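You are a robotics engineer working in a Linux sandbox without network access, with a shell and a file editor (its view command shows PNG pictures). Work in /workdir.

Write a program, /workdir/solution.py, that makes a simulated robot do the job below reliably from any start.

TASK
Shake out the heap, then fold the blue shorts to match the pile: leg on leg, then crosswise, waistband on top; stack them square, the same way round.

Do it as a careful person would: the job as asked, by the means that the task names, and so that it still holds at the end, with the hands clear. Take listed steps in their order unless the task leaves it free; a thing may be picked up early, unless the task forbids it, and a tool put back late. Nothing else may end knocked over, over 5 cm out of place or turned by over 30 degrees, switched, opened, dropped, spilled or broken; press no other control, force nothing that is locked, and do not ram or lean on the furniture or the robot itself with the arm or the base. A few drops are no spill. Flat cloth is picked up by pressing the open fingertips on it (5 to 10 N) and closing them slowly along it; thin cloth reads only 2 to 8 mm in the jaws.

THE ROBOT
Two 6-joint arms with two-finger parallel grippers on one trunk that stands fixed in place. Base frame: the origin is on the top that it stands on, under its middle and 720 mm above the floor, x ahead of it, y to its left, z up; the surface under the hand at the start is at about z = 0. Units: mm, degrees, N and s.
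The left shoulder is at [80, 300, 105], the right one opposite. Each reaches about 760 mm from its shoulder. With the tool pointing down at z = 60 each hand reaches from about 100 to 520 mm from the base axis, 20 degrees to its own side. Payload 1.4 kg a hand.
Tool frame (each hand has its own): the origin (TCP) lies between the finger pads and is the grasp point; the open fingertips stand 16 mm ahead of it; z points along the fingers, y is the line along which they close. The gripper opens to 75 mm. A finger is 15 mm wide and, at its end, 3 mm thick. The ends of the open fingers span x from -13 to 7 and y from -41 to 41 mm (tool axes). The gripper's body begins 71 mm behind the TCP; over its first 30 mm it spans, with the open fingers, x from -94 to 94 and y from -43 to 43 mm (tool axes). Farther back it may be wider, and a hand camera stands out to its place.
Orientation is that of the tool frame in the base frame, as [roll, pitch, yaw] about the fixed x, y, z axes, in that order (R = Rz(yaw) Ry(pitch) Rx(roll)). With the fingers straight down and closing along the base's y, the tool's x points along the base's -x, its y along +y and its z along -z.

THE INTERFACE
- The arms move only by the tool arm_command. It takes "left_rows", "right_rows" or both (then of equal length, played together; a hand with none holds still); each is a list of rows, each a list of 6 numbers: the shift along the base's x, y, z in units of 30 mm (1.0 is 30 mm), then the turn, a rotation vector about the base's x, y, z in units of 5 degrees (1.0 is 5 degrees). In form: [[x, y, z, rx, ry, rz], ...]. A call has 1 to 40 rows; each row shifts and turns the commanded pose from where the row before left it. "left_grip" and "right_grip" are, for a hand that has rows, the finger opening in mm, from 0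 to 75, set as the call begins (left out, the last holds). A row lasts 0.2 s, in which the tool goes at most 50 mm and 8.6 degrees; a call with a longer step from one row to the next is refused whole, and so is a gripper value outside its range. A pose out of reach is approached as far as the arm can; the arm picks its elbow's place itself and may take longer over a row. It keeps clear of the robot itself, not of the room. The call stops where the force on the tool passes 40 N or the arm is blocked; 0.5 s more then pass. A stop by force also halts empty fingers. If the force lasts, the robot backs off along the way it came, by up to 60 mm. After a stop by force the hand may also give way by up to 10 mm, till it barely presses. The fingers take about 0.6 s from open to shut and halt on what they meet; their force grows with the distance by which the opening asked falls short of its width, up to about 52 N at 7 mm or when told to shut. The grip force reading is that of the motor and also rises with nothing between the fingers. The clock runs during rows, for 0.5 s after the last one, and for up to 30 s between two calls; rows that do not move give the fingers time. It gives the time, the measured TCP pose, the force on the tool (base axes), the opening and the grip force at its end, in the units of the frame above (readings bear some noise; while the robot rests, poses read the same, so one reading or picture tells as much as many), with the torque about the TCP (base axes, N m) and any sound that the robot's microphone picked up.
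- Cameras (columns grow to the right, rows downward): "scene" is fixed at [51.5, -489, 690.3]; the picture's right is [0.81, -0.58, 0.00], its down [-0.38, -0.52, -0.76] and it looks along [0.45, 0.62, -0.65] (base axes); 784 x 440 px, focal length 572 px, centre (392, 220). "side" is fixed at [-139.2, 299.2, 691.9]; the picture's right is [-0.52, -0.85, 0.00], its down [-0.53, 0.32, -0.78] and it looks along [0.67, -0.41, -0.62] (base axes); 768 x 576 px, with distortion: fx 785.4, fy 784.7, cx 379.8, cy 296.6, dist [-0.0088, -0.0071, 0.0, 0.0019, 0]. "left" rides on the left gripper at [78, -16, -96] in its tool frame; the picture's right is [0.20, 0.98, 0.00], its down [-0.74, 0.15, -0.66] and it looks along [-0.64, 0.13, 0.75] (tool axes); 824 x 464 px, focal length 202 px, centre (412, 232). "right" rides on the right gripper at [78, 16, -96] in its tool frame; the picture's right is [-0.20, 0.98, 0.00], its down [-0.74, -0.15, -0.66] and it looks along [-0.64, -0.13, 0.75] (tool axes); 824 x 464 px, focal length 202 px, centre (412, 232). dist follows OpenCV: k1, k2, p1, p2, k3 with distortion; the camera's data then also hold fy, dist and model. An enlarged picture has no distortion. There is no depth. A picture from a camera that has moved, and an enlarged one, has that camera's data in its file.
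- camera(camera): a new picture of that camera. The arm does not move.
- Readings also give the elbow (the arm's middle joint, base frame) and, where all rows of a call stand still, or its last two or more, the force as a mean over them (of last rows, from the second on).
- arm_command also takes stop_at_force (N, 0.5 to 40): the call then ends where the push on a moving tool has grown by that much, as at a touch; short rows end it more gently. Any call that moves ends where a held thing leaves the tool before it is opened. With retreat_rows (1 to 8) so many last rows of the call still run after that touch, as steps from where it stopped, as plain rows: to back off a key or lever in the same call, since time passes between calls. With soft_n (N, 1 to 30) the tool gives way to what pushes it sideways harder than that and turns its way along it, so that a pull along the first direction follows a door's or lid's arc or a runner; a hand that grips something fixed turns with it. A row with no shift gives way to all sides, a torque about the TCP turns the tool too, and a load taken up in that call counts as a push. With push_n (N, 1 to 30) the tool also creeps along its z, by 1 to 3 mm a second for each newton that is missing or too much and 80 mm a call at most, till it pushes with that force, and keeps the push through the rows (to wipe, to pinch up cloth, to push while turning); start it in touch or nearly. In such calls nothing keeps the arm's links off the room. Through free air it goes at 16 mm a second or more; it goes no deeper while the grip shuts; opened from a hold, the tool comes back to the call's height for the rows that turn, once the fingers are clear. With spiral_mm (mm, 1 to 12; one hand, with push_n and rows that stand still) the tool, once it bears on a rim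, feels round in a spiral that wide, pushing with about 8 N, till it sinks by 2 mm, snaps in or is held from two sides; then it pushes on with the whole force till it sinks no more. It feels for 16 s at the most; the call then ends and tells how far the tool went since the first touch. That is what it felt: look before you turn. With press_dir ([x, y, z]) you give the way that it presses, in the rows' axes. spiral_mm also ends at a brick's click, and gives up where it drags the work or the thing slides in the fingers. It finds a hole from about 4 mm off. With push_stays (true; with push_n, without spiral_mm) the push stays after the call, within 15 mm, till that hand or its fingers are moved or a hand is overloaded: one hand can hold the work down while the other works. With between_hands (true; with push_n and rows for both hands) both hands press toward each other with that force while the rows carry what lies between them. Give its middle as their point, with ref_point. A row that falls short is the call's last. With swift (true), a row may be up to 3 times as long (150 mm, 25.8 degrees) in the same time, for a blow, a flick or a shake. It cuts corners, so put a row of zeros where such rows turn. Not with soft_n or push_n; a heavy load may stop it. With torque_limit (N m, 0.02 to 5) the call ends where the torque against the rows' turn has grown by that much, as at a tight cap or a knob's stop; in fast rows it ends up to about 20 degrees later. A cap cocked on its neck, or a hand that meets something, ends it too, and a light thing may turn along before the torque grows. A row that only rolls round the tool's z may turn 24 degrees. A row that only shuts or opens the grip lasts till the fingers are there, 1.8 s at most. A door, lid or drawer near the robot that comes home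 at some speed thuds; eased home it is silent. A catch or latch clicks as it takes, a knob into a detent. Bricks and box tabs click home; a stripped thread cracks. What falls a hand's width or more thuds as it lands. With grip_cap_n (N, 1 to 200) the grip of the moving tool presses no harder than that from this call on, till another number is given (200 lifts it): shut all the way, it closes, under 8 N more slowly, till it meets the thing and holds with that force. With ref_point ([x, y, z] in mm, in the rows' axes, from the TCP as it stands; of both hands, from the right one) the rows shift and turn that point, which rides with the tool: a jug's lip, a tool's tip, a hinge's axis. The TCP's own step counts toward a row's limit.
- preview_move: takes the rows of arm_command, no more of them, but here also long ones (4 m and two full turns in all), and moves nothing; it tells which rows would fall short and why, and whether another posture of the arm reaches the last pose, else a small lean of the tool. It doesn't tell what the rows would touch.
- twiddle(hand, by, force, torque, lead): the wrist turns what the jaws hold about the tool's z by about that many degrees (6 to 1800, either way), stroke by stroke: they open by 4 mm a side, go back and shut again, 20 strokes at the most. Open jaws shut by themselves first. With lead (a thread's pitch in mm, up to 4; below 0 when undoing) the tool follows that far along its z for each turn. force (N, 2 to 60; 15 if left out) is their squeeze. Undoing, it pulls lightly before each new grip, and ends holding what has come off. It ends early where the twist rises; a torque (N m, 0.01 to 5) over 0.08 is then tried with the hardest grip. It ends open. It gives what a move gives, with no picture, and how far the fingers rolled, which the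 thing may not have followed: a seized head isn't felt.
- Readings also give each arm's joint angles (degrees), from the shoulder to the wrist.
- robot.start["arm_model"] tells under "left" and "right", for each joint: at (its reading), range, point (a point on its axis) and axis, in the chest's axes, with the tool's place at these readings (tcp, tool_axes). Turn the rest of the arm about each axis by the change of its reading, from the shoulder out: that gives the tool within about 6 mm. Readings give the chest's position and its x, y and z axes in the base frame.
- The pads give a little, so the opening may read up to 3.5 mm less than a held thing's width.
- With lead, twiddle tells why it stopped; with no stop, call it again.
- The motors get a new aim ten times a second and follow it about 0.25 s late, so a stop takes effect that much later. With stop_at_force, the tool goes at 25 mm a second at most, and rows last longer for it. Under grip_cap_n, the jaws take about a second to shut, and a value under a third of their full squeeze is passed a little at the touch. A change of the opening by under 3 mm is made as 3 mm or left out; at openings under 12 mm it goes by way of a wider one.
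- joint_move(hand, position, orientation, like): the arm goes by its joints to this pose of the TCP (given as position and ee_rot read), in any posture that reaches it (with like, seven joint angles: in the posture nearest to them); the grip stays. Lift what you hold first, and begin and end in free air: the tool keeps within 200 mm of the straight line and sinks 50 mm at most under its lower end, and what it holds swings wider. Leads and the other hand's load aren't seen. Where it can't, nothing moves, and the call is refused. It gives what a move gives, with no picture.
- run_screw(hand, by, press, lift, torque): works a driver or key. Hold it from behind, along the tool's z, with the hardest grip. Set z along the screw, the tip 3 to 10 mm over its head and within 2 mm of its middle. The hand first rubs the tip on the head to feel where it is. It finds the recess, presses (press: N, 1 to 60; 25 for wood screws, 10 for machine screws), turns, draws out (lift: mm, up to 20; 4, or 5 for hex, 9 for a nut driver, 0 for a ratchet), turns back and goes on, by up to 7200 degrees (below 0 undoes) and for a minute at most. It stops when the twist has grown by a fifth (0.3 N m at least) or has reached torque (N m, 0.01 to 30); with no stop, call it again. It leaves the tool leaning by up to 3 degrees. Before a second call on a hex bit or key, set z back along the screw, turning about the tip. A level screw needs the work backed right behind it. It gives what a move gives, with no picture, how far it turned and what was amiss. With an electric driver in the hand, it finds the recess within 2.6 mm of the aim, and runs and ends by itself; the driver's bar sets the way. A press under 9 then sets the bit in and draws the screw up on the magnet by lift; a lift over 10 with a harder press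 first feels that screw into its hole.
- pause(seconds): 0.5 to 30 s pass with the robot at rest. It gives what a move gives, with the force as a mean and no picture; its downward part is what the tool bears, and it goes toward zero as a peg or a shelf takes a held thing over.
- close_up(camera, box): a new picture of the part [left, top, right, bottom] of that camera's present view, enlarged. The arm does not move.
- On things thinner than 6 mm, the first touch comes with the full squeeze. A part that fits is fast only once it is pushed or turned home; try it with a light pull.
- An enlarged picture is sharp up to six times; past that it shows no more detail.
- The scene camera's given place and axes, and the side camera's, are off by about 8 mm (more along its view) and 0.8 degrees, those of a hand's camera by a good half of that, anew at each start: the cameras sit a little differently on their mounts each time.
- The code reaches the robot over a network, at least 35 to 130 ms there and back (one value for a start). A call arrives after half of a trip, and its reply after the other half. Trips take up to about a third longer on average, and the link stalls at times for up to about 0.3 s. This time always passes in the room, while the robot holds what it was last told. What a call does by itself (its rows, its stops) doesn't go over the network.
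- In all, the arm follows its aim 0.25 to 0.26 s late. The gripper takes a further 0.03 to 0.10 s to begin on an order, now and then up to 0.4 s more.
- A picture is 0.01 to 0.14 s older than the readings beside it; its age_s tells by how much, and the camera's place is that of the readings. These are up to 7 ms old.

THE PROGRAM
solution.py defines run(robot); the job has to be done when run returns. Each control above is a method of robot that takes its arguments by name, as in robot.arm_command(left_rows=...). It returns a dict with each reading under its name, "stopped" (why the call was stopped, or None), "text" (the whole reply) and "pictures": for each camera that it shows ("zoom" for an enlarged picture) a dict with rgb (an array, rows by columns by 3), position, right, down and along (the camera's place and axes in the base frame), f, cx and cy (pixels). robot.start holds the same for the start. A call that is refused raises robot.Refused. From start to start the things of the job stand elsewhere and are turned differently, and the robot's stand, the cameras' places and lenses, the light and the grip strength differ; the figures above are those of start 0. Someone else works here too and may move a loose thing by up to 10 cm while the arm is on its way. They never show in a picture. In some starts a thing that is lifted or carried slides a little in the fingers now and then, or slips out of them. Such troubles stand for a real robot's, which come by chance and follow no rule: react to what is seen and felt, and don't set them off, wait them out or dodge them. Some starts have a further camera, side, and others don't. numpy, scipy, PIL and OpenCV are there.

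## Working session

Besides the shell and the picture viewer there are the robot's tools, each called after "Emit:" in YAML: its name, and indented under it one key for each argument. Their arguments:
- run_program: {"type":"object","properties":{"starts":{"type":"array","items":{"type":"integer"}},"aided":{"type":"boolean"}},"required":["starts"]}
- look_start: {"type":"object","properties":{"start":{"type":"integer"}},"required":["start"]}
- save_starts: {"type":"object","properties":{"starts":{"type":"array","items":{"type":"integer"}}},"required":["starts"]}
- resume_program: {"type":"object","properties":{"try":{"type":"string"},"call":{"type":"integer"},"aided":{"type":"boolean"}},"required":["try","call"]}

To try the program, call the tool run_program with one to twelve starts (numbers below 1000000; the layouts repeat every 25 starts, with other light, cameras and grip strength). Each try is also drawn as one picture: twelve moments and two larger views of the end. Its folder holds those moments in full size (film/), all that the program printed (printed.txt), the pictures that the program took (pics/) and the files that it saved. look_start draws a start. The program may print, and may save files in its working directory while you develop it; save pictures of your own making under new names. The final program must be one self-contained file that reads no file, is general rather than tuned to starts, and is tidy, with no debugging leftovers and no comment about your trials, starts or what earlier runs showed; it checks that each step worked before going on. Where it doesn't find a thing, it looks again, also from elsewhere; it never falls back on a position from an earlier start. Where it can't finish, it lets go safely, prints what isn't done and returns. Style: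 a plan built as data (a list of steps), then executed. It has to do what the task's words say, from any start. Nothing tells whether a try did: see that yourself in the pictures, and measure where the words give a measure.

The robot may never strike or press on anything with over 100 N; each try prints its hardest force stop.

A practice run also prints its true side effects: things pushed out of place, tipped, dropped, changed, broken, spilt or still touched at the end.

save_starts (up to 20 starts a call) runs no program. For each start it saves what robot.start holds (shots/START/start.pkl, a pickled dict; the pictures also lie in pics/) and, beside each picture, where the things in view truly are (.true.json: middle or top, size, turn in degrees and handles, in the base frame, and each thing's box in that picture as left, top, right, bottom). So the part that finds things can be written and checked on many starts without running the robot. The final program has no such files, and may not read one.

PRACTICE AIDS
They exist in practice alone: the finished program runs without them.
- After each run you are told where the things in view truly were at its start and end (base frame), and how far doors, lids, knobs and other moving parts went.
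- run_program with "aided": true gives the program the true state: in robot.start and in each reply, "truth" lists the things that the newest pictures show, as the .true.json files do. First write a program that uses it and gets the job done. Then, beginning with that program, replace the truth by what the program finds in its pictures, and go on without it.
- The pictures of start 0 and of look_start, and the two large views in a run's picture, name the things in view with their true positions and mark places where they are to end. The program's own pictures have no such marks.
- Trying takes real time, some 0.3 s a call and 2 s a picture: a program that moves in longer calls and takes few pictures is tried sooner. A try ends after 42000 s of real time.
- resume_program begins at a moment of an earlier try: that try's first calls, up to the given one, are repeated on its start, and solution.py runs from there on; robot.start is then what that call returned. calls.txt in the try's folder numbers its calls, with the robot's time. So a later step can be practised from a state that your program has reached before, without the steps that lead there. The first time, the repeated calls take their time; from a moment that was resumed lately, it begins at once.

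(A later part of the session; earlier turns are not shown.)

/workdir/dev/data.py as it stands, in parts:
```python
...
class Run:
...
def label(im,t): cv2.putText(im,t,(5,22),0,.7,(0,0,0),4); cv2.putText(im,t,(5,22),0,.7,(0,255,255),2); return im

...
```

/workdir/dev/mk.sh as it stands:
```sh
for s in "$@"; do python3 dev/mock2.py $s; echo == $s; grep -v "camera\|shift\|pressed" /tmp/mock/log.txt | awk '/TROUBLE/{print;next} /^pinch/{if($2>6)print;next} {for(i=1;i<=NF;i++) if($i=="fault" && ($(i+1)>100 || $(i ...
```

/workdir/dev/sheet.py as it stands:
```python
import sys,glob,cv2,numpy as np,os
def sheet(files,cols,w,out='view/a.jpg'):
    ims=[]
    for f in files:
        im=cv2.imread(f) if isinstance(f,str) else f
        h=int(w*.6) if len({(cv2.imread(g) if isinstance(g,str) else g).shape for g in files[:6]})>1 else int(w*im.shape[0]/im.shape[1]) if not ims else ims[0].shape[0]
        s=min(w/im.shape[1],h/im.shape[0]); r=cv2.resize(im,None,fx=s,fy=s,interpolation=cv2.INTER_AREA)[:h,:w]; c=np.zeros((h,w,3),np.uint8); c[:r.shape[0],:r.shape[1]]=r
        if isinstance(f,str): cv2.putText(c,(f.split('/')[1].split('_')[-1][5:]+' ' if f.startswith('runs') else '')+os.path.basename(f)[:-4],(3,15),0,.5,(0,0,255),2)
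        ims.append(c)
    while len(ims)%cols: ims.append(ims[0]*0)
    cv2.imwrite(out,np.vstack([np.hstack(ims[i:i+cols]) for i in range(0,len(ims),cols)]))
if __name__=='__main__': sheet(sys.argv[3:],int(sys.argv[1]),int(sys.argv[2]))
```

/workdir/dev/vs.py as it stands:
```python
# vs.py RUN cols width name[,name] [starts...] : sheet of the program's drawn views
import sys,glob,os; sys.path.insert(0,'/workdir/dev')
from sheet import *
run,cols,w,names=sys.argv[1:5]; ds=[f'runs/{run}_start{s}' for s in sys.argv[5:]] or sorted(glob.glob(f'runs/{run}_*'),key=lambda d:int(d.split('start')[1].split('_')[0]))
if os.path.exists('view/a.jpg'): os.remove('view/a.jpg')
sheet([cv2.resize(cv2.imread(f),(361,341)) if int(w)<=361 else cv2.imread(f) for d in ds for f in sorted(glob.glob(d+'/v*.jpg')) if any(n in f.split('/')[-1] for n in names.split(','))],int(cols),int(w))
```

Emit:
run_program:
  starts: [25,9,10,23,4,6,5,20,11,1,7,21]
  aided: true

```text
start 25: the program ran to its end; ended at 195 s after 137 calls; force stops 0; side effects: none; picture: runs/013_start25/film.png
truly, at the start (base frame, mm): blue shorts middle [412.0, 127.0, 34.0], its own corners (two of the hem, then the upper outer ends) [[454.0, 108.0, 1.0], [472.0, 237.0, 1.0], [370.0, 257.0, 5.0], [314.0, 117.0, 2.0]], the middle of its top edge [407.0, 205.0, 1.0], 18% lying open; folded shorts middle [438.0, -299.0, 34.0], turned 93.0 degrees; folded shorts middle [457.0, -297.0, 18.0], turned 91.0 degrees; clothes board middle [443.0, -302.0, 5.0], turned 92.0 degrees
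truly, at the end (base frame, mm): blue shorts middle [392.0, -278.0, 52.0], its own corners (two of the hem, then the upper outer ends) [[327.0, -445.0, 82.0], [428.0, -218.0, 59.0], [203.0, -226.0, 5.0], [277.0, -295.0, 32.0]], the middle of its top edge [334.0, -187.0, 13.0], 38% lying open; folded shorts middle [439.0, -299.0, 34.0], turned 93.0 degrees; folded shorts middle [458.0, -297.0, 18.0], turned 91.0 degrees; clothes board middle [443.0, -302.0, 5.0], turned 92.0 degrees; table gas stove middle [80.0, -720.0, 50.0], turned -90.0 degrees

start 9: the program ran to its end; ended at 26 s after 23 calls; force stops 0; side effects: guest short pants is still touched; picture: runs/013_start9/film.png
truly, at the start (base frame, mm): blue shorts middle [402.0, 141.0, 34.0], its own corners (two of the hem, then the upper outer ends) [[440.0, 114.0, 1.0], [484.0, 236.0, 1.0], [388.0, 277.0, 5.0], [305.0, 152.0, 2.0]], the middle of its top edge [414.0, 219.0, 1.0], 18% lying open; folded shorts middle [449.0, -299.0, 34.0], turned 91.0 degrees; folded shorts middle [469.0, -296.0, 18.0], turned 88.0 degrees; clothes board middle [453.0, -303.0, 5.0], turned 90.0 degrees
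truly, at the end (base frame, mm): blue shorts middle [402.0, 142.0, 32.0], its own corners (two of the hem, then the upper outer ends) [[440.0, 114.0, 1.0], [482.0, 245.0, 1.0], [387.0, 277.0, 6.0], [305.0, 152.0, 2.0]], the middle of its top edge [416.0, 219.0, 2.0], 18% lying open; folded shorts middle [449.0, -299.0, 34.0], turned 91.0 degrees; folded shorts middle [469.0, -296.0, 18.0], turned 88.0 degrees; clothes board middle [453.0, -303.0, 5.0], turned 90.0 degrees; table gas stove middle [80.0, -720.0, 50.0], turned -90.0 degrees
the left hand holds no cloth

start 10: the program ran to its end; ended at 182 s after 124 calls; force stops 0; side effects: none; picture: runs/013_start10/film.png
truly, at the start (base frame, mm): blue shorts middle [437.0, 148.0, 34.0], its own corners (two of the hem, then the upper outer ends) [[476.0, 123.0, 1.0], [512.0, 248.0, 1.0], [414.0, 283.0, 5.0], [339.0, 153.0, 2.0]], the middle of its top edge [443.0, 226.0, 1.0], 18% lying open; folded shorts middle [450.0, -295.0, 34.0], turned 93.0 degrees; folded shorts middle [469.0, -293.0, 18.0], turned 90.0 degrees; clothes board middle [454.0, -298.0, 5.0], turned 92.0 degrees
truly, at the end (base frame, mm): blue shorts middle [466.0, -299.0, 54.0], its own corners (two of the hem, then the upper outer ends) [[419.0, -175.0, 59.0], [425.0, -155.0, 54.0], [309.0, -231.0, 62.0], [299.0, -262.0, 52.0]], the middle of its top edge [325.0, -390.0, 50.0], 31% lying open; table gas stove middle [80.0, -720.0, 50.0], turned -90.0 degrees; folded shorts middle [450.0, -295.0, 34.0], turned 93.0 degrees; folded shorts middle [469.0, -293.0, 18.0], turned 90.0 degrees; clothes board middle [454.0, -298.0, 5.0], turned 92.0 degrees; clay pot middle [450.0, -780.0, 43.0], turned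 90.0 degrees; table gas stove cartridge cover middle [72.0, -840.0, 92.0], turned to -0.0 degrees (shut 0.0, open 110.0)
truly, parts that move: table gas stove cartridge cover turns from 0 (shut) to 110 (open) degrees: -0 at the start, -0 to -0 on the way, -0 at the end

start 23: the program ran to its end; ended at 54 s after 45 calls; force stops 0; side effects: guest short pants is still touched; picture: runs/013_start23/film.png
truly, at the start (base frame, mm): blue shorts middle [423.0, 211.0, 34.0], its own corners (two of the hem, then the upper outer ends) [[469.0, 217.0, 1.0], [414.0, 335.0, 1.0], [318.0, 297.0, 5.0], [347.0, 150.0, 2.0]], the middle of its top edge [377.0, 274.0, 1.0], 18% lying open; folded shorts middle [439.0, -284.0, 34.0], turned 90.0 degrees; folded shorts middle [459.0, -283.0, 18.0], turned 87.0 degrees; clothes board middle [443.0, -288.0, 5.0], turned 89.0 degrees; clay pot middle [450.0, -680.0, 43.0], turned 90.0 degrees
truly, at the end (base frame, mm): blue shorts middle [407.0, 211.0, 33.0], its own corners (two of the hem, then the upper outer ends) [[469.0, 217.0, 1.0], [369.0, 343.0, 1.0], [276.0, 280.0, 7.0], [338.0, 158.0, 12.0]], the middle of its top edge [355.0, 277.0, 2.0], 18% lying open
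truly, parts that move: table gas stove cartridge cover turns from 0 (shut) to 110 (open) degrees: -0 at the start, -0 to -0 on the way, -0 at the end
the arms were stopped (stopped in row 5 (left hand): the held thing left the tool; the commanded pose is now the measured one)

start 4: the program ran to its end; ended at 29 s after 24 calls; force stops 0; side effects: guest short pants is still touched; picture: runs/013_start4/film.png
truly, at the start (base frame, mm): blue shorts middle [409.0, 94.0, 34.0], its own corners (two of the hem, then the upper outer ends) [[453.0, 77.0, 1.0], [462.0, 207.0, 1.0], [358.0, 220.0, 5.0], [313.0, 77.0, 2.0]], the middle of its top edge [399.0, 171.0, 1.0], 18% lying open; folded shorts middle [433.0, -359.0, 34.0], turned 89.0 degrees; folded shorts middle [453.0, -360.0, 18.0], turned 86.0 degrees; clothes board middle [437.0, -363.0, 5.0], turned 88.0 degrees
truly, at the end (base frame, mm): blue shorts middle [409.0, 94.0, 33.0], its own corners (two of the hem, then the upper outer ends) [[453.0, 77.0, 1.0], [461.0, 208.0, 1.0], [358.0, 220.0, 5.0], [313.0, 77.0, 2.0]], the middle of its top edge [400.0, 171.0, 1.0], 18% lying open; folded shorts middle [433.0, -359.0, 34.0], turned 89.0 degrees; folded shorts middle [453.0, -360.0, 18.0], turned 86.0 degrees; clothes board middle [437.0, -363.0, 5.0], turned 88.0 degrees; table gas stove middle [80.0, -720.0, 50.0], turned -90.0 degrees
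the left hand holds no cloth

start 6: the program ran to its end; ended at 178 s after 129 calls; force stops 0; side effects: guest short pants is still touched; picture: runs/013_start6/film.png
truly, at the start (base frame, mm): blue shorts middle [399.0, 113.0, 34.0], its own corners (two of the hem, then the upper outer ends) [[440.0, 91.0, 1.0], [467.0, 218.0, 1.0], [367.0, 246.0, 5.0], [301.0, 111.0, 2.0]], the middle of its top edge [401.0, 191.0, 1.0], 18% lying open; folded shorts middle [441.0, -354.0, 34.0], turned 97.0 degrees; folded shorts middle [459.0, -355.0, 18.0], turned 94.0 degrees; clothes board middle [446.0, -358.0, 5.0], turned 96.0 degrees
truly, at the end (base frame, mm): blue shorts middle [324.0, 43.0, 15.0], its own corners (two of the hem, then the upper outer ends) [[487.0, -156.0, 16.0], [300.0, 289.0, 24.0], [208.0, 131.0, 10.0], [181.0, -75.0, 12.0]], the middle of its top edge [231.0, -52.0, 1.0], 41% lying open; dining chair middle [-59.0, 0.0, -320.0], turned 92.0 degrees; clothes board middle [446.0, -358.0, 5.0], turned 96.0 degrees
truly, parts that move: table gas stove cartridge cover turns from 0 (shut) to 110 (open) degrees: -0 at the start, -0 to -0 on the way, -0 at the end
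the left hand holds no cloth

start 5: the program ran to its end; ended at 149 s after 90 calls; force stops 0; side effects: none; picture: runs/013_start5/film.png
truly, at the start (base frame, mm): blue shorts middle [441.0, 187.0, 34.0], its own corners (two of the hem, then the upper outer ends) [[485.0, 170.0, 1.0], [494.0, 299.0, 1.0], [391.0, 313.0, 5.0], [344.0, 171.0, 2.0]], the middle of its top edge [432.0, 264.0, 1.0], 18% lying open; folded shorts middle [404.0, -276.0, 34.0], turned 93.0 degrees; folded shorts middle [423.0, -274.0, 18.0], turned 90.0 degrees; clothes board middle [408.0, -280.0, 5.0], turned 92.0 degrees; clay pot middle [400.0, -730.0, 43.0], turned 90.0 degrees
truly, at the end (base frame, mm): blue shorts middle [285.0, 83.0, 18.0], its own corners (two of the hem, then the upper outer ends) [[394.0, -103.0, 3.0], [261.0, 320.0, 3.0], [166.0, 102.0, 8.0], [152.0, -55.0, 4.0]], the middle of its top edge [294.0, -26.0, 10.0], 38% lying open; folded shorts middle [404.0, -276.0, 34.0], turned 93.0 degrees; folded shorts middle [423.0, -274.0, 18.0], turned 90.0 degrees; clothes board middle [408.0, -280.0, 5.0], turned 92.0 degrees
truly, parts that move: table gas stove cartridge cover turns from 0 (shut) to 110 (open) degrees: -0 at the start, -0 to -0 on the way, -0 at the end

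start 20: the program ran to its end; ended at 145 s after 101 calls; force stops 0; side effects: none; picture: runs/013_start20/film.png
truly, at the start (base frame, mm): blue shorts middle [472.0, 200.0, 34.0], its own corners (two of the hem, then the upper outer ends) [[517.0, 189.0, 1.0], [510.0, 319.0, 1.0], [406.0, 319.0, 5.0], [378.0, 172.0, 2.0]], the middle of its top edge [452.0, 276.0, 1.0], 18% lying open; folded shorts middle [394.0, -249.0, 34.0], turned 89.0 degrees; folded shorts middle [414.0, -249.0, 18.0], turned 87.0 degrees; clothes board middle [398.0, -253.0, 5.0], turned 88.0 degrees; clay pot middle [400.0, -730.0, 43.0], turned 90.0 degrees
truly, at the end (base frame, mm): blue shorts middle [289.0, 143.0, 16.0], its own corners (two of the hem, then the upper outer ends) [[394.0, -45.0, 2.0], [270.0, 402.0, 1.0], [225.0, 174.0, 10.0], [154.0, 12.0, 1.0]], the middle of its top edge [290.0, 35.0, 17.0], 40% lying open; folded shorts middle [394.0, -249.0, 34.0], turned 89.0 degrees; folded shorts middle [414.0, -249.0, 18.0], turned 87.0 degrees; clothes board middle [398.0, -253.0, 5.0], turned 88.0 degrees
truly, parts that move: table gas stove cartridge cover turns from 0 (shut) to 110 (open) degrees: -0 at the start, -0 to -0 on the way, -0 at the end

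start 11: the program ran to its end; ended at 136 s after 92 calls; force stops 0; side effects: none; picture: runs/013_start11/film.png
truly, at the start (base frame, mm): blue shorts middle [462.0, 167.0, 34.0], its own corners (two of the hem, then the upper outer ends) [[508.0, 167.0, 1.0], [471.0, 292.0, 1.0], [369.0, 267.0, 5.0], [377.0, 117.0, 2.0]], the middle of its top edge [425.0, 236.0, 1.0], 18% lying open; folded shorts middle [388.0, -271.0, 34.0], turned 94.0 degrees; folded shorts middle [407.0, -270.0, 18.0], turned 91.0 degrees; clothes board middle [393.0, -274.0, 5.0], turned 93.0 degrees; clay pot middle [400.0, -730.0, 43.0], turned 90.0 degrees
truly, at the end (base frame, mm): blue shorts middle [277.0, 152.0, 15.0], its own corners (two of the hem, then the upper outer ends) [[450.0, 70.0, 5.0], [244.0, 388.0, 15.0], [309.0, 211.0, 10.0], [183.0, -71.0, 5.0]], the middle of its top edge [292.0, 45.0, 12.0], 39% lying open; folded shorts middle [388.0, -271.0, 34.0], turned 94.0 degrees; folded shorts middle [407.0, -270.0, 18.0], turned 91.0 degrees; clothes board middle [393.0, -274.0, 5.0], turned 93.0 degrees

start 1: the program ran to its end; ended at 87 s after 63 calls; force stops 1, the hardest at 41 N; side effects: shorts pile is still touched; guest short pants is still touched; picture: runs/013_start1/film.png
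truly, at the start (base frame, mm): blue shorts middle [326.0, 227.0, 34.0], its own corners (two of the hem, then the upper outer ends) [[363.0, 198.0, 1.0], [409.0, 320.0, 1.0], [314.0, 362.0, 5.0], [229.0, 239.0, 2.0]], the middle of its top edge [339.0, 304.0, 1.0], 18% lying open; folded shorts middle [329.0, -240.0, 34.0], turned 92.0 degrees; folded shorts middle [348.0, -238.0, 18.0], turned 90.0 degrees; clothes board middle [333.0, -244.0, 5.0], turned 91.0 degrees; clay pot middle [350.0, -680.0, 43.0], turned 90.0 degrees
truly, at the end (base frame, mm): blue shorts middle [270.0, 78.0, 21.0], its own corners (two of the hem, then the upper outer ends) [[374.0, -35.0, 1.0], [273.0, 264.0, 2.0], [178.0, 251.0, 10.0], [180.0, 84.0, 1.0]], the middle of its top edge [336.0, 159.0, 7.0], 26% lying open; clothes board middle [333.0, -244.0, 5.0], turned 91.0 degrees; folded shorts middle [329.0, -245.0, 33.0], turned 93.0 degrees; folded shorts middle [348.0, -239.0, 18.0], turned 90.0 degrees
truly, parts that move: table gas stove gas valve slides from 0 (shut) to 14 (open) mm: -0 at the start, -0 to -0 on the way, -0 at the end
the arms were stopped (stopped in row 1 (right hand): the force on the tool passed its limit at 41 N (the readings are from after the stop); the commanded pose is now the measured one)

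start 7: the program ran to its end; ended at 189 s after 118 calls; force stops 1, the hardest at 40 N; side effects: guest short pants is still touched; picture: runs/013_start7/film.png
truly, at the start (base frame, mm): blue shorts middle [342.0, 94.0, 34.0], its own corners (two of the hem, then the upper outer ends) [[389.0, 92.0, 1.0], [355.0, 218.0, 1.0], [253.0, 197.0, 5.0], [256.0, 47.0, 2.0]], the middle of its top edge [308.0, 164.0, 1.0], 18% lying open; folded shorts middle [338.0, -361.0, 34.0], turned 94.0 degrees; clothes board middle [342.0, -365.0, 5.0], turned 92.0 degrees
truly, at the end (base frame, mm): blue shorts middle [329.0, 35.0, 14.0], its own corners (two of the hem, then the upper outer ends) [[502.0, -158.0, 16.0], [310.0, 235.0, 7.0], [240.0, 81.0, 35.0], [188.0, -104.0, 7.0]], the middle of its top edge [231.0, -44.0, 2.0], 42% lying open; clothes board middle [342.0, -365.0, 5.0], turned 92.0 degrees
the arms were stopped (stopped in row 1 (left hand): the force on the tool passed its limit at 40 N (the readings are from after the stop); the commanded pose is now the measured one)

start 21: the program ran to its end; ended at 207 s after 128 calls; force stops 0; side effects: guest short pants is still touched; picture: runs/013_start21/film.png
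truly, at the start (base frame, mm): blue shorts middle [369.0, 210.0, 34.0], its own corners (two of the hem, then the upper outer ends) [[415.0, 201.0, 1.0], [402.0, 331.0, 1.0], [298.0, 327.0, 5.0], [276.0, 178.0, 2.0]], the middle of its top edge [346.0, 285.0, 1.0], 18% lying open; folded shorts middle [300.0, -274.0, 34.0], turned 91.0 degrees; folded shorts middle [319.0, -271.0, 18.0], turned 89.0 degrees; clothes board middle [304.0, -278.0, 5.0], turned 90.0 degrees
truly, at the end (base frame, mm): blue shorts middle [354.0, 115.0, 13.0], its own corners (two of the hem, then the upper outer ends) [[516.0, -118.0, 15.0], [210.0, 333.0, 5.0], [194.0, 181.0, 13.0], [250.0, 1.0, 8.0]], the middle of its top edge [272.0, 23.0, 3.0], 44% lying open
the left hand holds no cloth
```

```bash
cd /workdir; grep -H VARIANT runs/013_*/log.txt | sed 's/runs\/013_start//; s/\/log.txt//' | tr '\n' ';'; python3 dev/vs.py 013 5 300 spread,pulled
```

```text
1:VARIANT 1 1 11 -70 1;10:VARIANT 0 1 11 55 1;11:VARIANT 0 1 6 55 1;20:VARIANT 1 0 11 55 1;21:VARIANT 1 2 6 -70 0;23:VARIANT 1 1 6 -70 1;25:VARIANT 0 0 6 55 0;4:VARIANT 0 2 11 -70 1;5:VARIANT 0 0 6 55 1;6:VARIANT 1 2 6 -70 1;7:VARIANT 0 2 11 -70 0;9:VARIANT 1 0 11 55 0;
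```

View /workdir/view/a.jpg

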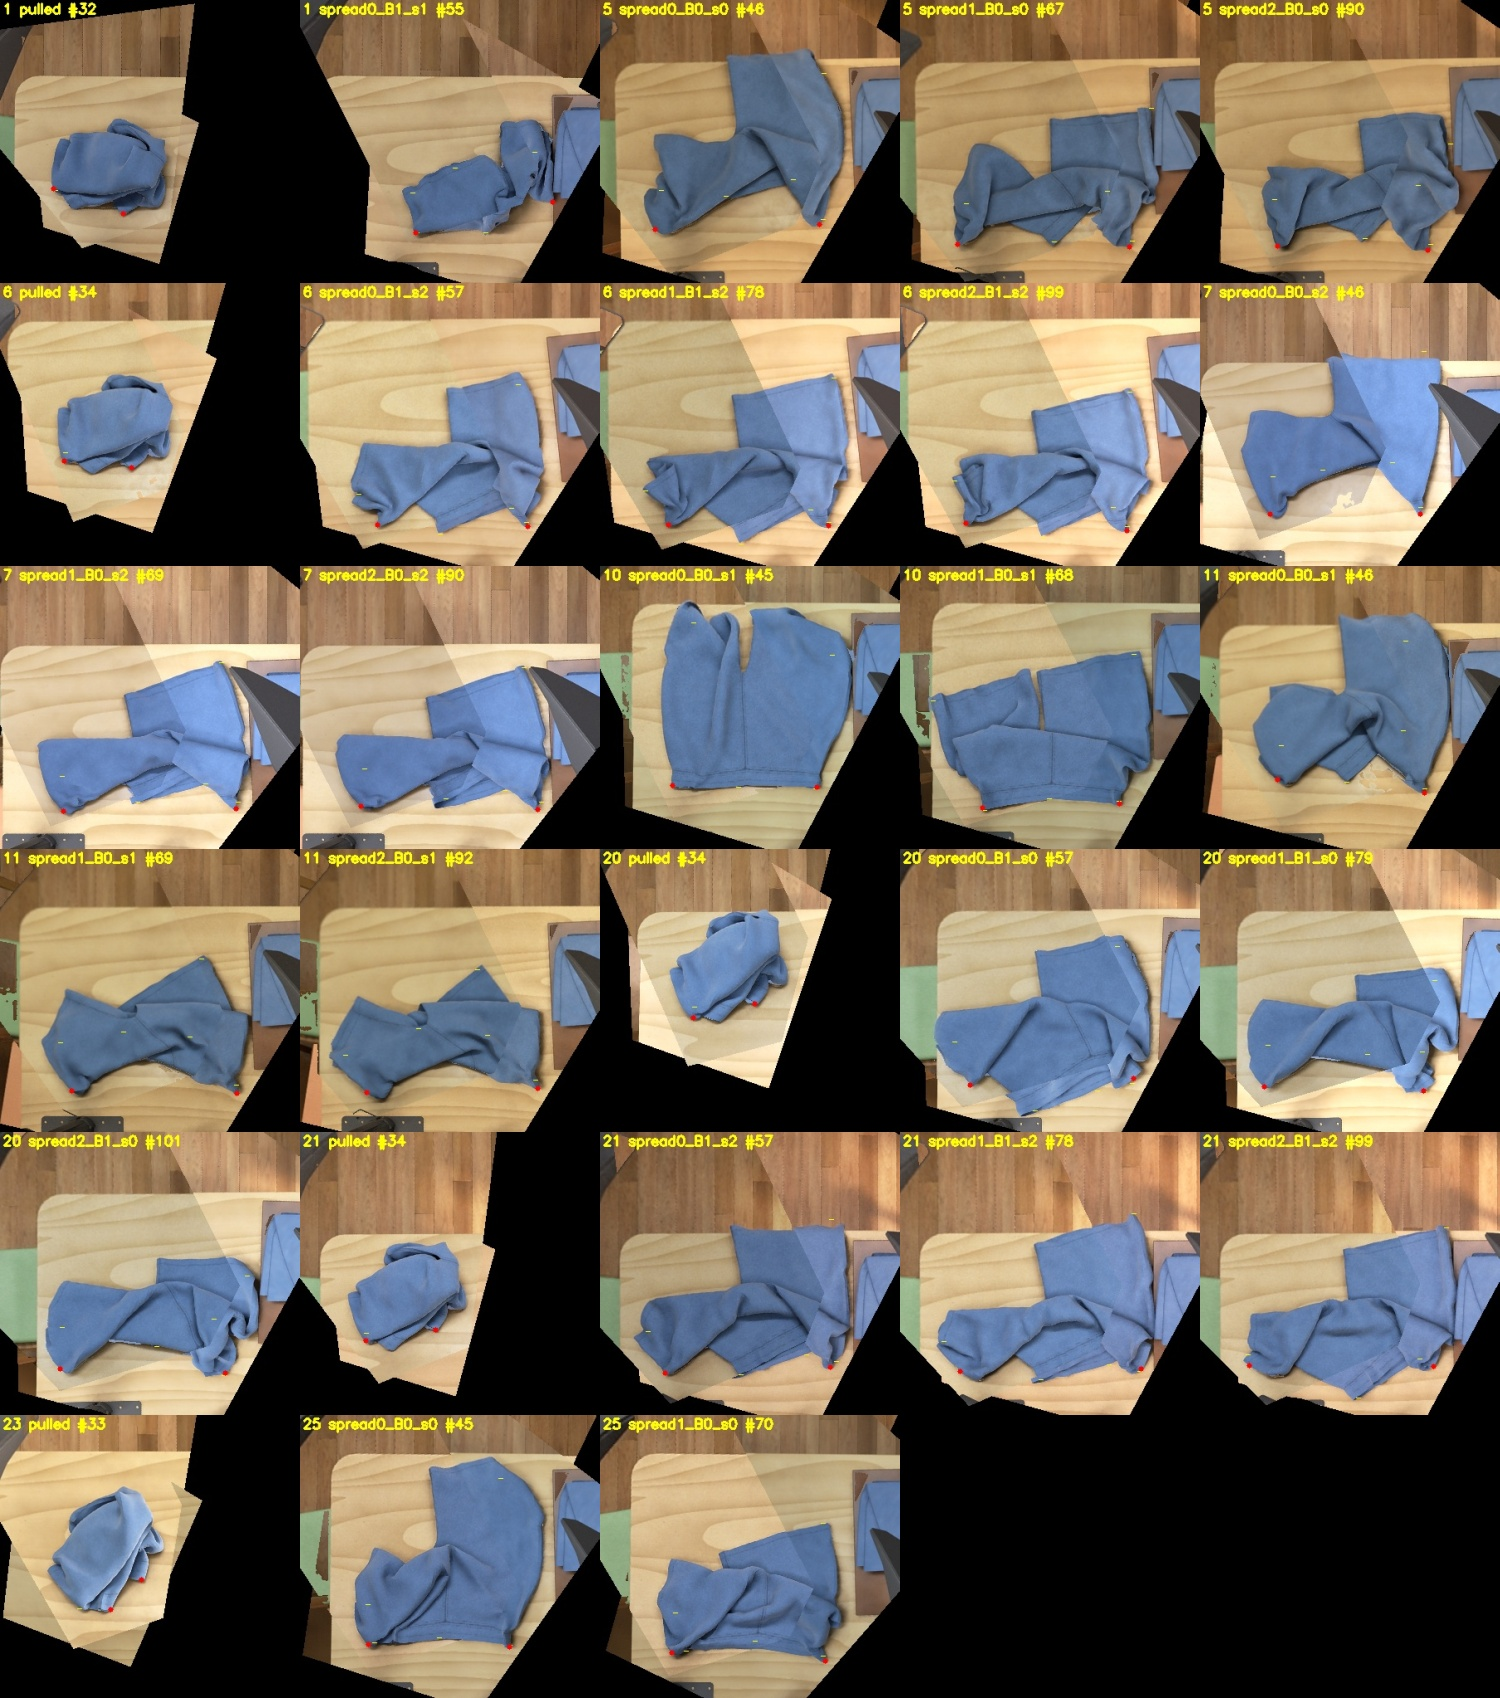

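```bash
cd /workdir && for s in 25 9 10 23 4 6 5 20 11 1 7 21; do echo "== $s $(grep -m1 -A12 '^pinch' runs/013_start$s/log.txt | grep 'pinch\|shift\|pressed\|grip.: 0' | sed 's/array//g; s/{.left_grip.*50}//; s/real=[0-9]* cpu=[0-9.]*//; s/R\[.*//' | tr -s ' ' | tr '\n' ' ')"; done; cat > /tmp/a.py <<'E'
import sys; sys.path.insert(0,'/workdir/dev')
from data import *
ims=[]
for s in (10,25,9,4,5,11,7,6):
    R=Run('013',s)
    for n in R.shots[7:9]:
        im=cv2.imread(R.C[n][4])[60:330,230:600]; ims.append(label(im.copy(),f'{s} #{n}'))
os.remove('view/a.jpg'); sheet(ims,4,370)
E
python3 /tmp/a.py
```

```text
== 25 pinch 0.2 [[-17.0, 6.0, 123.0, 39.0, 6.0, 25.0], [-30.0, -10.0, 80.0, 80.0, 0.0, 0.0]] {0: (([339., 214., 0.]), -44, -43)} shift 0 [-2. -2.] 0.004 pressed {0: ([0.1, 1.2, 4.7])} #21 t=23.2 1 L[337. 216. 18.] F[-2. 2. 14.] w4.4  pinch 1.1 [[-1.0, 17.0, 109.0, 58.0, 15.0, 21.0], [60.0, 48.0, 62.0, 61.0, 16.0, 59.0]] {1: (([317., 114., 0.]), -3, 0)} 
== 9 pinch 0.6 [[-10.0, 6.0, 123.0, 42.0, 9.0, 43.0], [-30.0, -10.0, 80.0, 80.0, 0.0, 0.0]] {0: (([342., 250., 0.]), -55, -54)} shift 0 [ 8. -18.] 0.006 pressed {0: ([-2.8, 2.7, 6.5])} #21 t=24.8 1 L[349. 241. 19.] F[-1. 0. 18.] w0.0  
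== 10 pinch 0.5 [[-10.0, 14.0, 113.0, 42.0, 9.0, 40.0], [-30.0, -10.0, 80.0, 80.0, 0.0, 0.0]] {0: (([382., 245., 0.]), -51, -50)} shift 0 [-10. 0.] 0.005 pressed {0: ([-2.8, 0.4, 3.2])} #21 t=27.8 1 L[372. 250. 17.] F[-1. -0. 18.] w4.2  pinch 2.9 [[-5.0, 19.0, 104.0, 57.0, 3.0, 46.0], [67.0, 61.0, 42.0, 74.0, 15.0, -101.0]] {1: (([346., 147., 0.]), 167, 168)} 
== 23 pinch 0.0 [[-13.0, 1.0, 129.0, 38.0, -2.0, -8.0], [-30.0, -10.0, 80.0, 80.0, 0.0, 0.0]] {0: (([317., 242., 0.]), -5, -5)} shift 0 [-6. -2.] 0.003 pressed {0: ([-3.9, 1.6, 3.5])} #22 t=25.2 1 L[306. 235. 18.] F[-1. 0. 14.] w3.0  
== 4 pinch 0.1 [[-25.0, 8.0, 121.0, 38.0, 3.0, 13.0], [-30.0, -10.0, 80.0, 80.0, 0.0, 0.0]] {0: (([333., 174., 0.]), -39, -38)} shift 0 [-14. 4.] 0.017 pressed {0: ([-11. , 4.8, 0.1])} #22 t=27.8 1 L[299. 179. 15.] F[-4. -0. 22.] w0.0  
== 6 pinch 0.2 [[-20.0, 6.0, 123.0, 39.0, 6.0, 26.0], [-30.0, -10.0, 80.0, 80.0, 0.0, 0.0]] {0: (([335., 203., 0.]), -46, -46)} shift 0 [ 6. -2.] 0.006 pressed {0: ([-2.5, 0. , 7.6])} #23 t=25.5 1 L[341. 208. 20.] F[-0. 0. 12.] w1.7  
== 5 pinch 0.3 [[-5.0, 7.0, 122.0, 40.0, 7.0, 30.0], [-30.0, -10.0, 80.0, 80.0, 0.0, 0.0]] {0: (([352., 277., 0.]), -36, -36)} shift 0 [ 24. -18.] 0.007 pressed {0: ([ 2.8, -1.5, 10.4])} #22 t=28.3 1 L[382. 265. 25.] F[ 0. 1. 11.] w3.1  
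== 20 pinch 0.2 [[-3.0, 12.0, 116.0, 40.0, 6.0, 25.0], [-30.0, -10.0, 80.0, 80.0, 0.0, 0.0]] {0: (([381., 282., 0.]), -29, -28)} shift 0 [ 4. -8.] 0.013 pressed {0: ([-4.2, 0.2, 5. ])} #23 t=25.6 1 L[385. 285. 21.] F[ 0. 2. 18.] w9.2  
== 11 pinch 0.0 [[-15.0, 9.0, 119.0, 38.0, -1.0, -2.0], [-30.0, -10.0, 80.0, 80.0, 0.0, 0.0]] {0: (([357., 219., 0.]), -13, -13)} shift 0 [ 6. -6.] 0.007 pressed {0: ([-0.6, 0.5, 6.6])} #22 t=24.5 1 L[359. 218. 19.] F[-1. 2. 15.] w1.5  
== 1 pinch 1.1 [[6.0, -6.0, 135.0, 45.0, 10.0, 59.0], [-30.0, -10.0, 80.0, 80.0, 0.0, 0.0]] {0: (([283., 326., 0.]), -55, -54)} shift 0 [-12. 2.] 0.015 pressed {0: ([-1.5, -0.3, 2.6])} #21 t=27.7 1 L[271. 333. 16.] F[-2. -1. 20.] w4.2  
== 7 pinch 0.2 [[-40.0, -5.0, 134.0, 40.0, -4.0, -19.0], [-30.0, -10.0, 80.0, 80.0, 0.0, 0.0]] {0: (([240., 148., 0.]), -20, -20)} shift 0 [ 4. -8.] 0.009 pressed {0: ([-0.5, 1.4, 7.3])} #22 t=26.0 1 L[245. 153. 22.] F[ 0. 2. 23.] w8.2  
== 21 pinch 0.3 [[-6.0, -7.0, 136.0, 42.0, 4.0, 22.0], [-30.0, -10.0, 80.0, 80.0, 0.0, 0.0]] {0: (([274., 281., 0.]), -28, -29)} shift 0 [ 2. -12.] 0.005 pressed {0: ([-2.4, -0.3, 5.1])} #23 t=29.8 1 L[272. 272. 19.] F[ 0. 0. 14.] w2.8  
```

View /workdir/view/a.jpg

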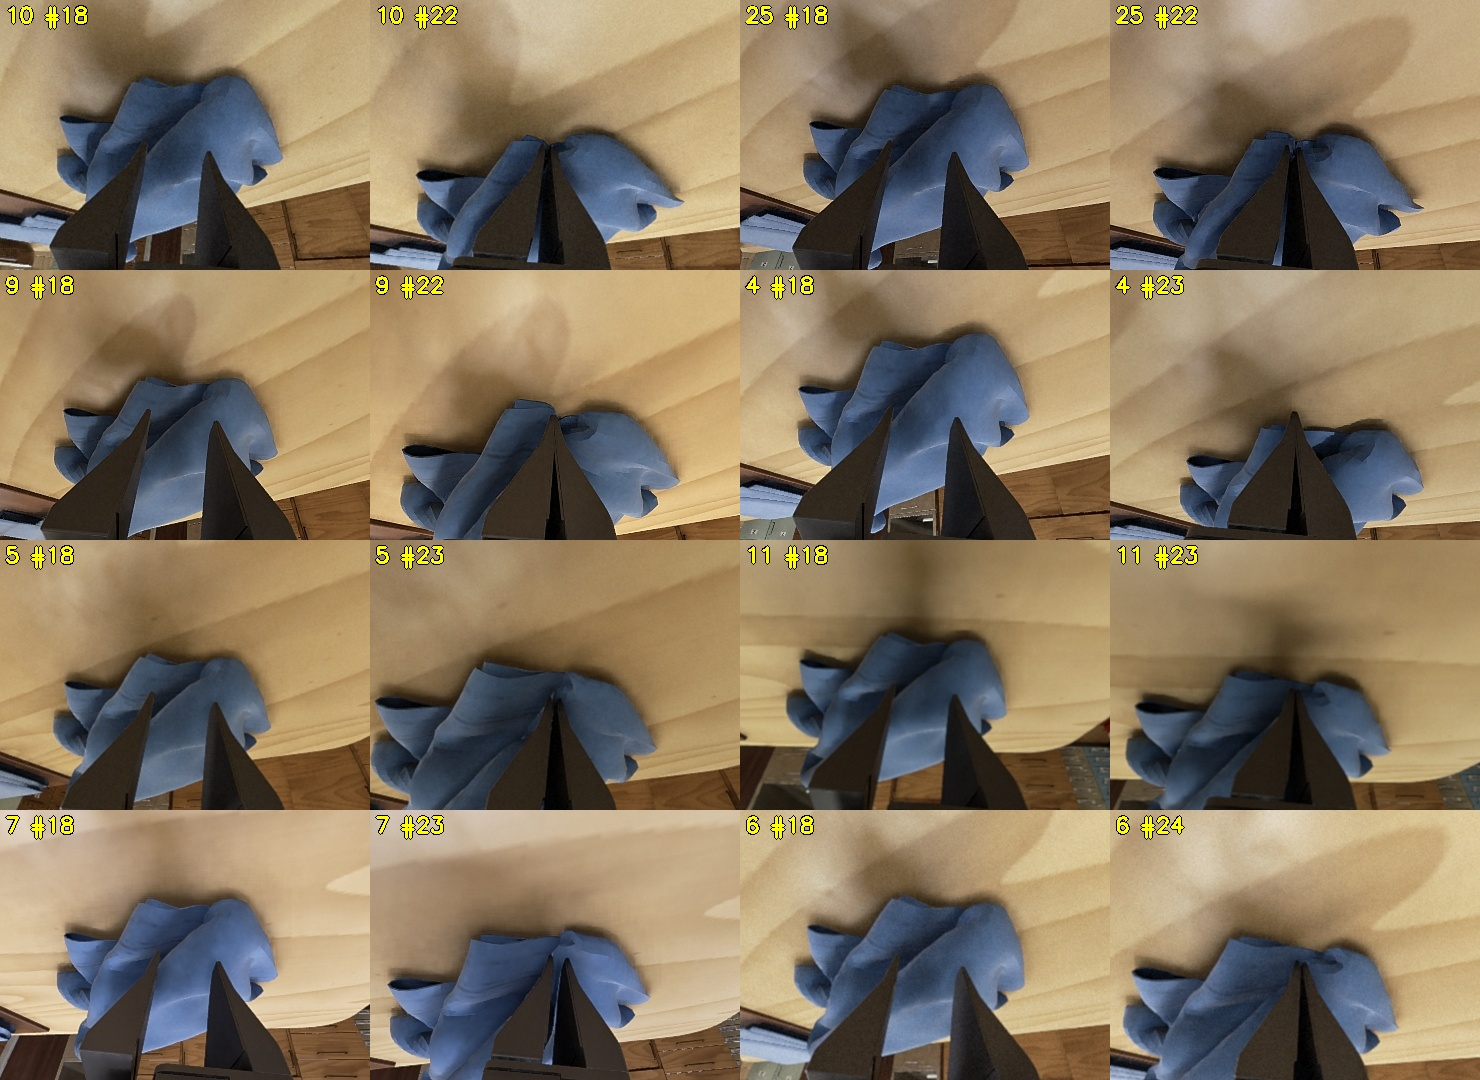

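```bash
cd /workdir && ls runs/013_start10/v*.jpg | tr '\n' ' '; sed -n '/^I /,$p' runs/013_start10/log.txt | sed 's/array//g; s/real=[0-9]* cpu=[0-9.]*//; s/.grip_cap_n.: 50//' | tr -s ' ' | cut -c1-190 | grep -v "close_up\|camera right"; cat > /tmp/a.py <<'E'
import sys; sys.path.insert(0,'/workdir/dev')
from data import *
R=Run('013',10); fs=[R.C[n][4] for n in R.shots if n>70]
print([(n,R.C[n][2]['camera'][0]) for n in R.shots if n>70])
E
python3 /tmp/a.py
```

```text
runs/013_start10/v00_heap.jpg runs/013_start10/v01_spread0_B0_s1.jpg runs/013_start10/v02_spread1_B0_s1.jpg runs/013_start10/v03_MI.jpg runs/013_start10/v04_half92_i1_y55.jpg runs/013_start10/v05_end.jpg I [314.6 52.1] [326.1 33.6] M [180. 111.] [179. 115. 2.]
pinch 4.7 [[-40.0, -6.0, 137.0, 48.0, 4.0, -98.0], [53.0, 67.0, 30.0, 55.0, 22.0, 35.0]] {0: (([194., 111., 0.]), 55, 58), 1: (([459., 153., 0.]), 0, 12)}
#69 t=103.2 12 {'left_grip': 60, 'right_grip': np.float64(73.82863984206878), 'swift': True} L[198. 116. 77.] F[1. 0. 1.] w59.8 R[440. 151. 62.] F[-1. -2. -1.] w75.0 
#70 t=104.0 1 L[194. 114. 71.] F[ 1. -0. 0.] w59.8 R[451. 150. 58.] F[2. 2. 0.] w75.0 
#71 t=None camera left ([[529, -89, 3], [415, 395, 13], [153, 272, 7], [174, -53, 2], [179, 115, 2]], 0.61, 59.0)
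shift 0 [ 8. -14.] 0.007
shift 1 [4. 2.] 0.117
#73 t=105.5 4 L[201. 100. 40.] F[1. 1. 1.] w59.8 R[460. 150. 47.] F[1. 3. 1.] w75.0 
#74 t=106.3 1 L[202. 98. 40.] F[1. 0. 1.] w59.8 R[457. 153. 43.] F[-2. -1. -1.] w75.0 
#75 t=107.1 1 L[202. 98. 40.] F[0. 1. 1.] w59.8 R[454. 152. 41.] F[-2. -2. -0.] w75.0 
#76 t=108.9 6 L[196. 104. 16.] F[ 0. 4. 18.] w59.5 R[450. 150. 19.] F[-2. -2. 15.] w71.8 
pressed {0: ([-7.2, 5.9, 0.5]), 1: ([-4.8, -0.7, 5.3])}
#77 t=114.5 1 {'left_grip': 0, 'right_grip': 0, } L[211. 93. 16.] F[ 2. 2. 16.] w4.0 R[452. 153. 18.] F[-3. -2. 12.] w5.9 
#78 t=None camera left ([[538, -57, 3], [428, 382, 13], [154, 254, 9], [175, -54, 2], [212, 97, 1]], 0.58, 59.0)
#80 t=116.8 5 L[203. 101. 57.] F[-1. -1. -2.] w3.9 R[450. 151. 38.] F[-0. -0. -0.] w3.6 
#81 t=121.4 19 {'swift': True} L[379. 339. 392.] F[-1. -6. -3.] w3.9 R[383. -73. 393.] F[1. 6. 0.] w3.6 
#82 t=123.8 8 {'swift': True} L[381. 337. 396.] F[ 0. -5. -2.] w3.9 R[382. -76. 393.] F[-0. 6. -4.] w3.6 
span 406.2579803030111
#83 t=None camera scene ([[325, -83, 155], [397, -104, 159], [387, 353, 255], [357, 366, 245], [397, 322, 394]], 0.18, 415.0)
#84 t=None camera left ([[303, -83, 161], [377, -106, 161], [390, 353, 255], [360, 366, 244], [397, 322, 394]], 0.2, 415.0)
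#86 t=130.5 28 {'swift': True} L[220. 310. 34.] F[ 2. -2. 0.] w3.9 R[285. -92. 32.] F[ 1. 3. -1.] w3.6 
#87 t=131.5 1 {'left_grip': 25, 'right_grip': 25} L[214. 312. 34.] F[-0. -0. 0.] w25.0 R[289. -95. 31.] F[2. 1. 1.] w24.6 
#88 t=135.3 16 L[179. 320. 100.] F[1. 0. 1.] w25.0 R[ 260. -107. 92.] F[-0. -1. -2.] w24.6 
#89 t=138.0 10 {'left_grip': 75, 'right_grip': 75, 'swift': True} L[250. 177. 480.] F[ 0. 1. -2.] w75.0 R[ 415. -294. 402.] F[-0. 1. -2.] w75.0 
#90 t=138.7 1 L[253. 179. 481.] F[1. 2. 0.] w75.0 R[ 414. -293. 404.] F[-1. 1. -2.] w75.0 
#91 t=None camera left ([[504, -79, 1], [513, -114, 14], [377, 348, 10], [337, 358, 14], [218, 299, 10]], 0.48, 31.0)
halved Frame(origin=([197.6, 341. ]), angle=np.float64(-82.68764249126527)) 0.9197487787857641
pinch 2.6 [[-24.0, 44.0, 68.0, 60.0, 12.0, 55.0], [63.0, 29.0, 92.0, 43.0, -10.0, -31.0]] {0: (([482., 107., 0.]), -83, -80), 1: (([245., 77., 0.]), 97, 96)}
#95 t=144.6 16 {'left_grip': 50, 'right_grip': 44, 'swift': True} L[479. 112. 84.] F[-0. -0. 0.] w50.1 R[245. 64. 80.] F[-0. -0. 0.] w43.9 
#96 t=145.4 1 L[483. 112. 71.] F[-0. -0. 0.] w50.1 R[250. 73. 71.] F[ 0. -1. 1.] w43.9 
#97 t=None camera left ([[504, -79, 1], [513, -114, 14], [377, 348, 10], [337, 358, 14], [218, 299, 10]], 0.48, 31.0)
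shift 0 [-8. -4.] 0.01
shift 1 [-8. -2.] 0.01
#99 t=146.8 3 L[475. 110. 40.] F[1. 0. 1.] w50.1 R[239. 74. 38.] F[0. 0. 0.] w43.9 
#100 t=147.5 1 L[477. 109. 39.] F[ 0. -0. 1.] w50.1 R[239. 72. 36.] F[-0. -1. -1.] w43.9 
#101 t=148.3 1 L[472. 107. 35.] F[ 1. -1. 2.] w50.1 R[238. 68. 36.] F[-1. -1. -0.] w43.9 
#102 t=149.9 5 L[467. 110. 18.] F[ 2. 1. 18.] w50.1 R[235. 66. 20.] F[-2. -3. 13.] w43.8 
pressed {0: ([-7.1, 2.7, 2.7]), 1: ([-2.1, -5.1, 4.4])}
#103 t=155.5 1 {'left_grip': 0, 'right_grip': 0, } L[450. 108. 18.] F[-1. 0. 19.] w6.5 R[245. 70. 20.] F[ 0. -2. 13.] w3.6 
#104 t=None camera left ([[502, -76, 1], [511, -106, 15], [382, 343, 10], [341, 354, 14], [222, 299, 10]], 0.46, 33.0)
#106 t=157.8 4 L[454. 109. 45.] F[-3. 0. -2.] w5.1 R[252. 71. 63.] F[ 3. 2. -0.] w3.5 
span 203.6016789115261 238.84055045429085
#107 t=159.7 26 {'swift': True} L[458. 113. 157.] F[-4. 0. -0.] w5.1 R[258. 68. 163.] F[ 4. 1. -1.] w3.5 left hand out of reach, approached as far as the arm can: row 5 (row 5: the arm would
#108 t=160.6 21 {'swift': True} L[454. 114. 172.] F[-3. -1. -1.] w5.1 R[255. 62. 165.] F[ 3. 0. -1.] w3.5 right hand out of reach, approached as far as the arm can: row 1 (row 1: the arm wou
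#109 t=165.2 20 {'swift': True} L[ 297. -187. 340.] F[ 1. -6. -1.] w4.9 R[ 313. -401. 310.] F[-2. 6. -2.] w3.4 
#110 t=None camera scene ([[315, -167, 174], [347, -154, 161], [229, -175, 100], [290, -217, 64], [263, -326, 52]], 0.12, 349.0)
#111 t=None camera left ([[317, -166, 174], [350, -154, 161], [236, -172, 99], [290, -216, 63], [264, -325, 52]], 0.12, 350.0)
#113 t=170.9 23 L[ 535. -199. 81.] F[-3. -1. 0.] w4.8 R[ 550. -401. 72.] F[-7. 4. 7.] w3.5 
#114 t=171.7 1 L[ 550. -196. 81.] F[-4. -3. -1.] w4.8 R[ 570. -405. 72.] F[-8. 7. 6.] w3.5 
#115 t=None camera left ([[419, -175, 60], [424, -155, 53], [309, -231, 61], [299, -262, 51], [325, -389, 51]], 0.3, 87.0)
#117 t=172.8 1 {'left_grip': 45, 'right_grip': 45} L[ 585. -157. 75.] F[-3. 2. -0.] w44.9 R[ 593. -436. 67.] F[-1. 1. 1.] w44.7 
#118 t=174.5 5 L[ 586. -157. 107.] F[ 1. -1. 0.] w44.9 R[ 593. -441. 109.] F[ 0. -0. 0.] w44.7 
#119 t=179.7 23 {'left_grip': 75, 'right_grip': 75, 'swift': True} L[284. 478. 318.] F[1. 1. 2.] w74.8 R[ 280. -518. 322.] F[ 0. -0. 1.] w74.8 
#120 t=180.5 1 L[285. 477. 318.] F[0. 1. 2.] w74.8 R[ 280. -518. 322.] F[1. 0. 1.] w74.8 
#121 t=None camera left ([[419, -175, 59], [425, -155, 54], [309, -231, 62], [299, -262, 52], [325, -390, 50]], 0.31, 79.0)
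#124 t=None camera scene ([[419, -175, 59], [425, -155, 54], [309, -231, 62], [299, -262, 52], [325, -390, 50]], 0.31, 79.0)
[(71, 'l'), (72, 'r'), (78, 'l'), (79, 'r'), (83, 's'), (84, 'l'), (85, 'r'), (91, 'l'), (92, 'r'), (97, 'l'), (98, 'r'), (104, 'l'), (105, 'r'), (110, 's'), (111, 'l'), (112, 'r'), (115, 'l'), (116, 'r'), (121, 'l'), (122, 'r'), (124, 's')]
```

```bash
cd /workdir && grep "^#10[78]" runs/013_start10/log.txt | cut -c130-700; cat > /tmp/a.py <<'E'
import sys; sys.path.insert(0,'/workdir/dev')
from data import *
R=Run('013',10); d=R.d
def P(n,crop=True):
    im=cv2.imread(R.C[n][4]); im=im[20:400,170:660] if crop else im[:,100:668]; return label(cv2.resize(im,(490,380)),f'#{n}')
V=lambda f:cv2.resize(cv2.imread(f'{d}/{f}.jpg')[60:620],(490,380))
ims=[V('v03_MI'),P(78),P(79),P(83,0),P(84),P(85),V('v04_half92_i1_y55'),P(104),P(105),P(110,0),V('v05_end'),P(124,0)]
os.remove('view/a.jpg'); sheet(ims,3,490)
E
python3 /tmp/a.py
```

```text
eft hand out of reach, approached as far as the arm can: row 5 (row 5: the arm would meet the other arm; short by 7.0 mm and 0.0 degrees)
ight hand out of reach, approached as far as the arm can: row 1 (row 1: the arm would meet the other arm; short by 25.0 mm and 1.0 degrees)
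```

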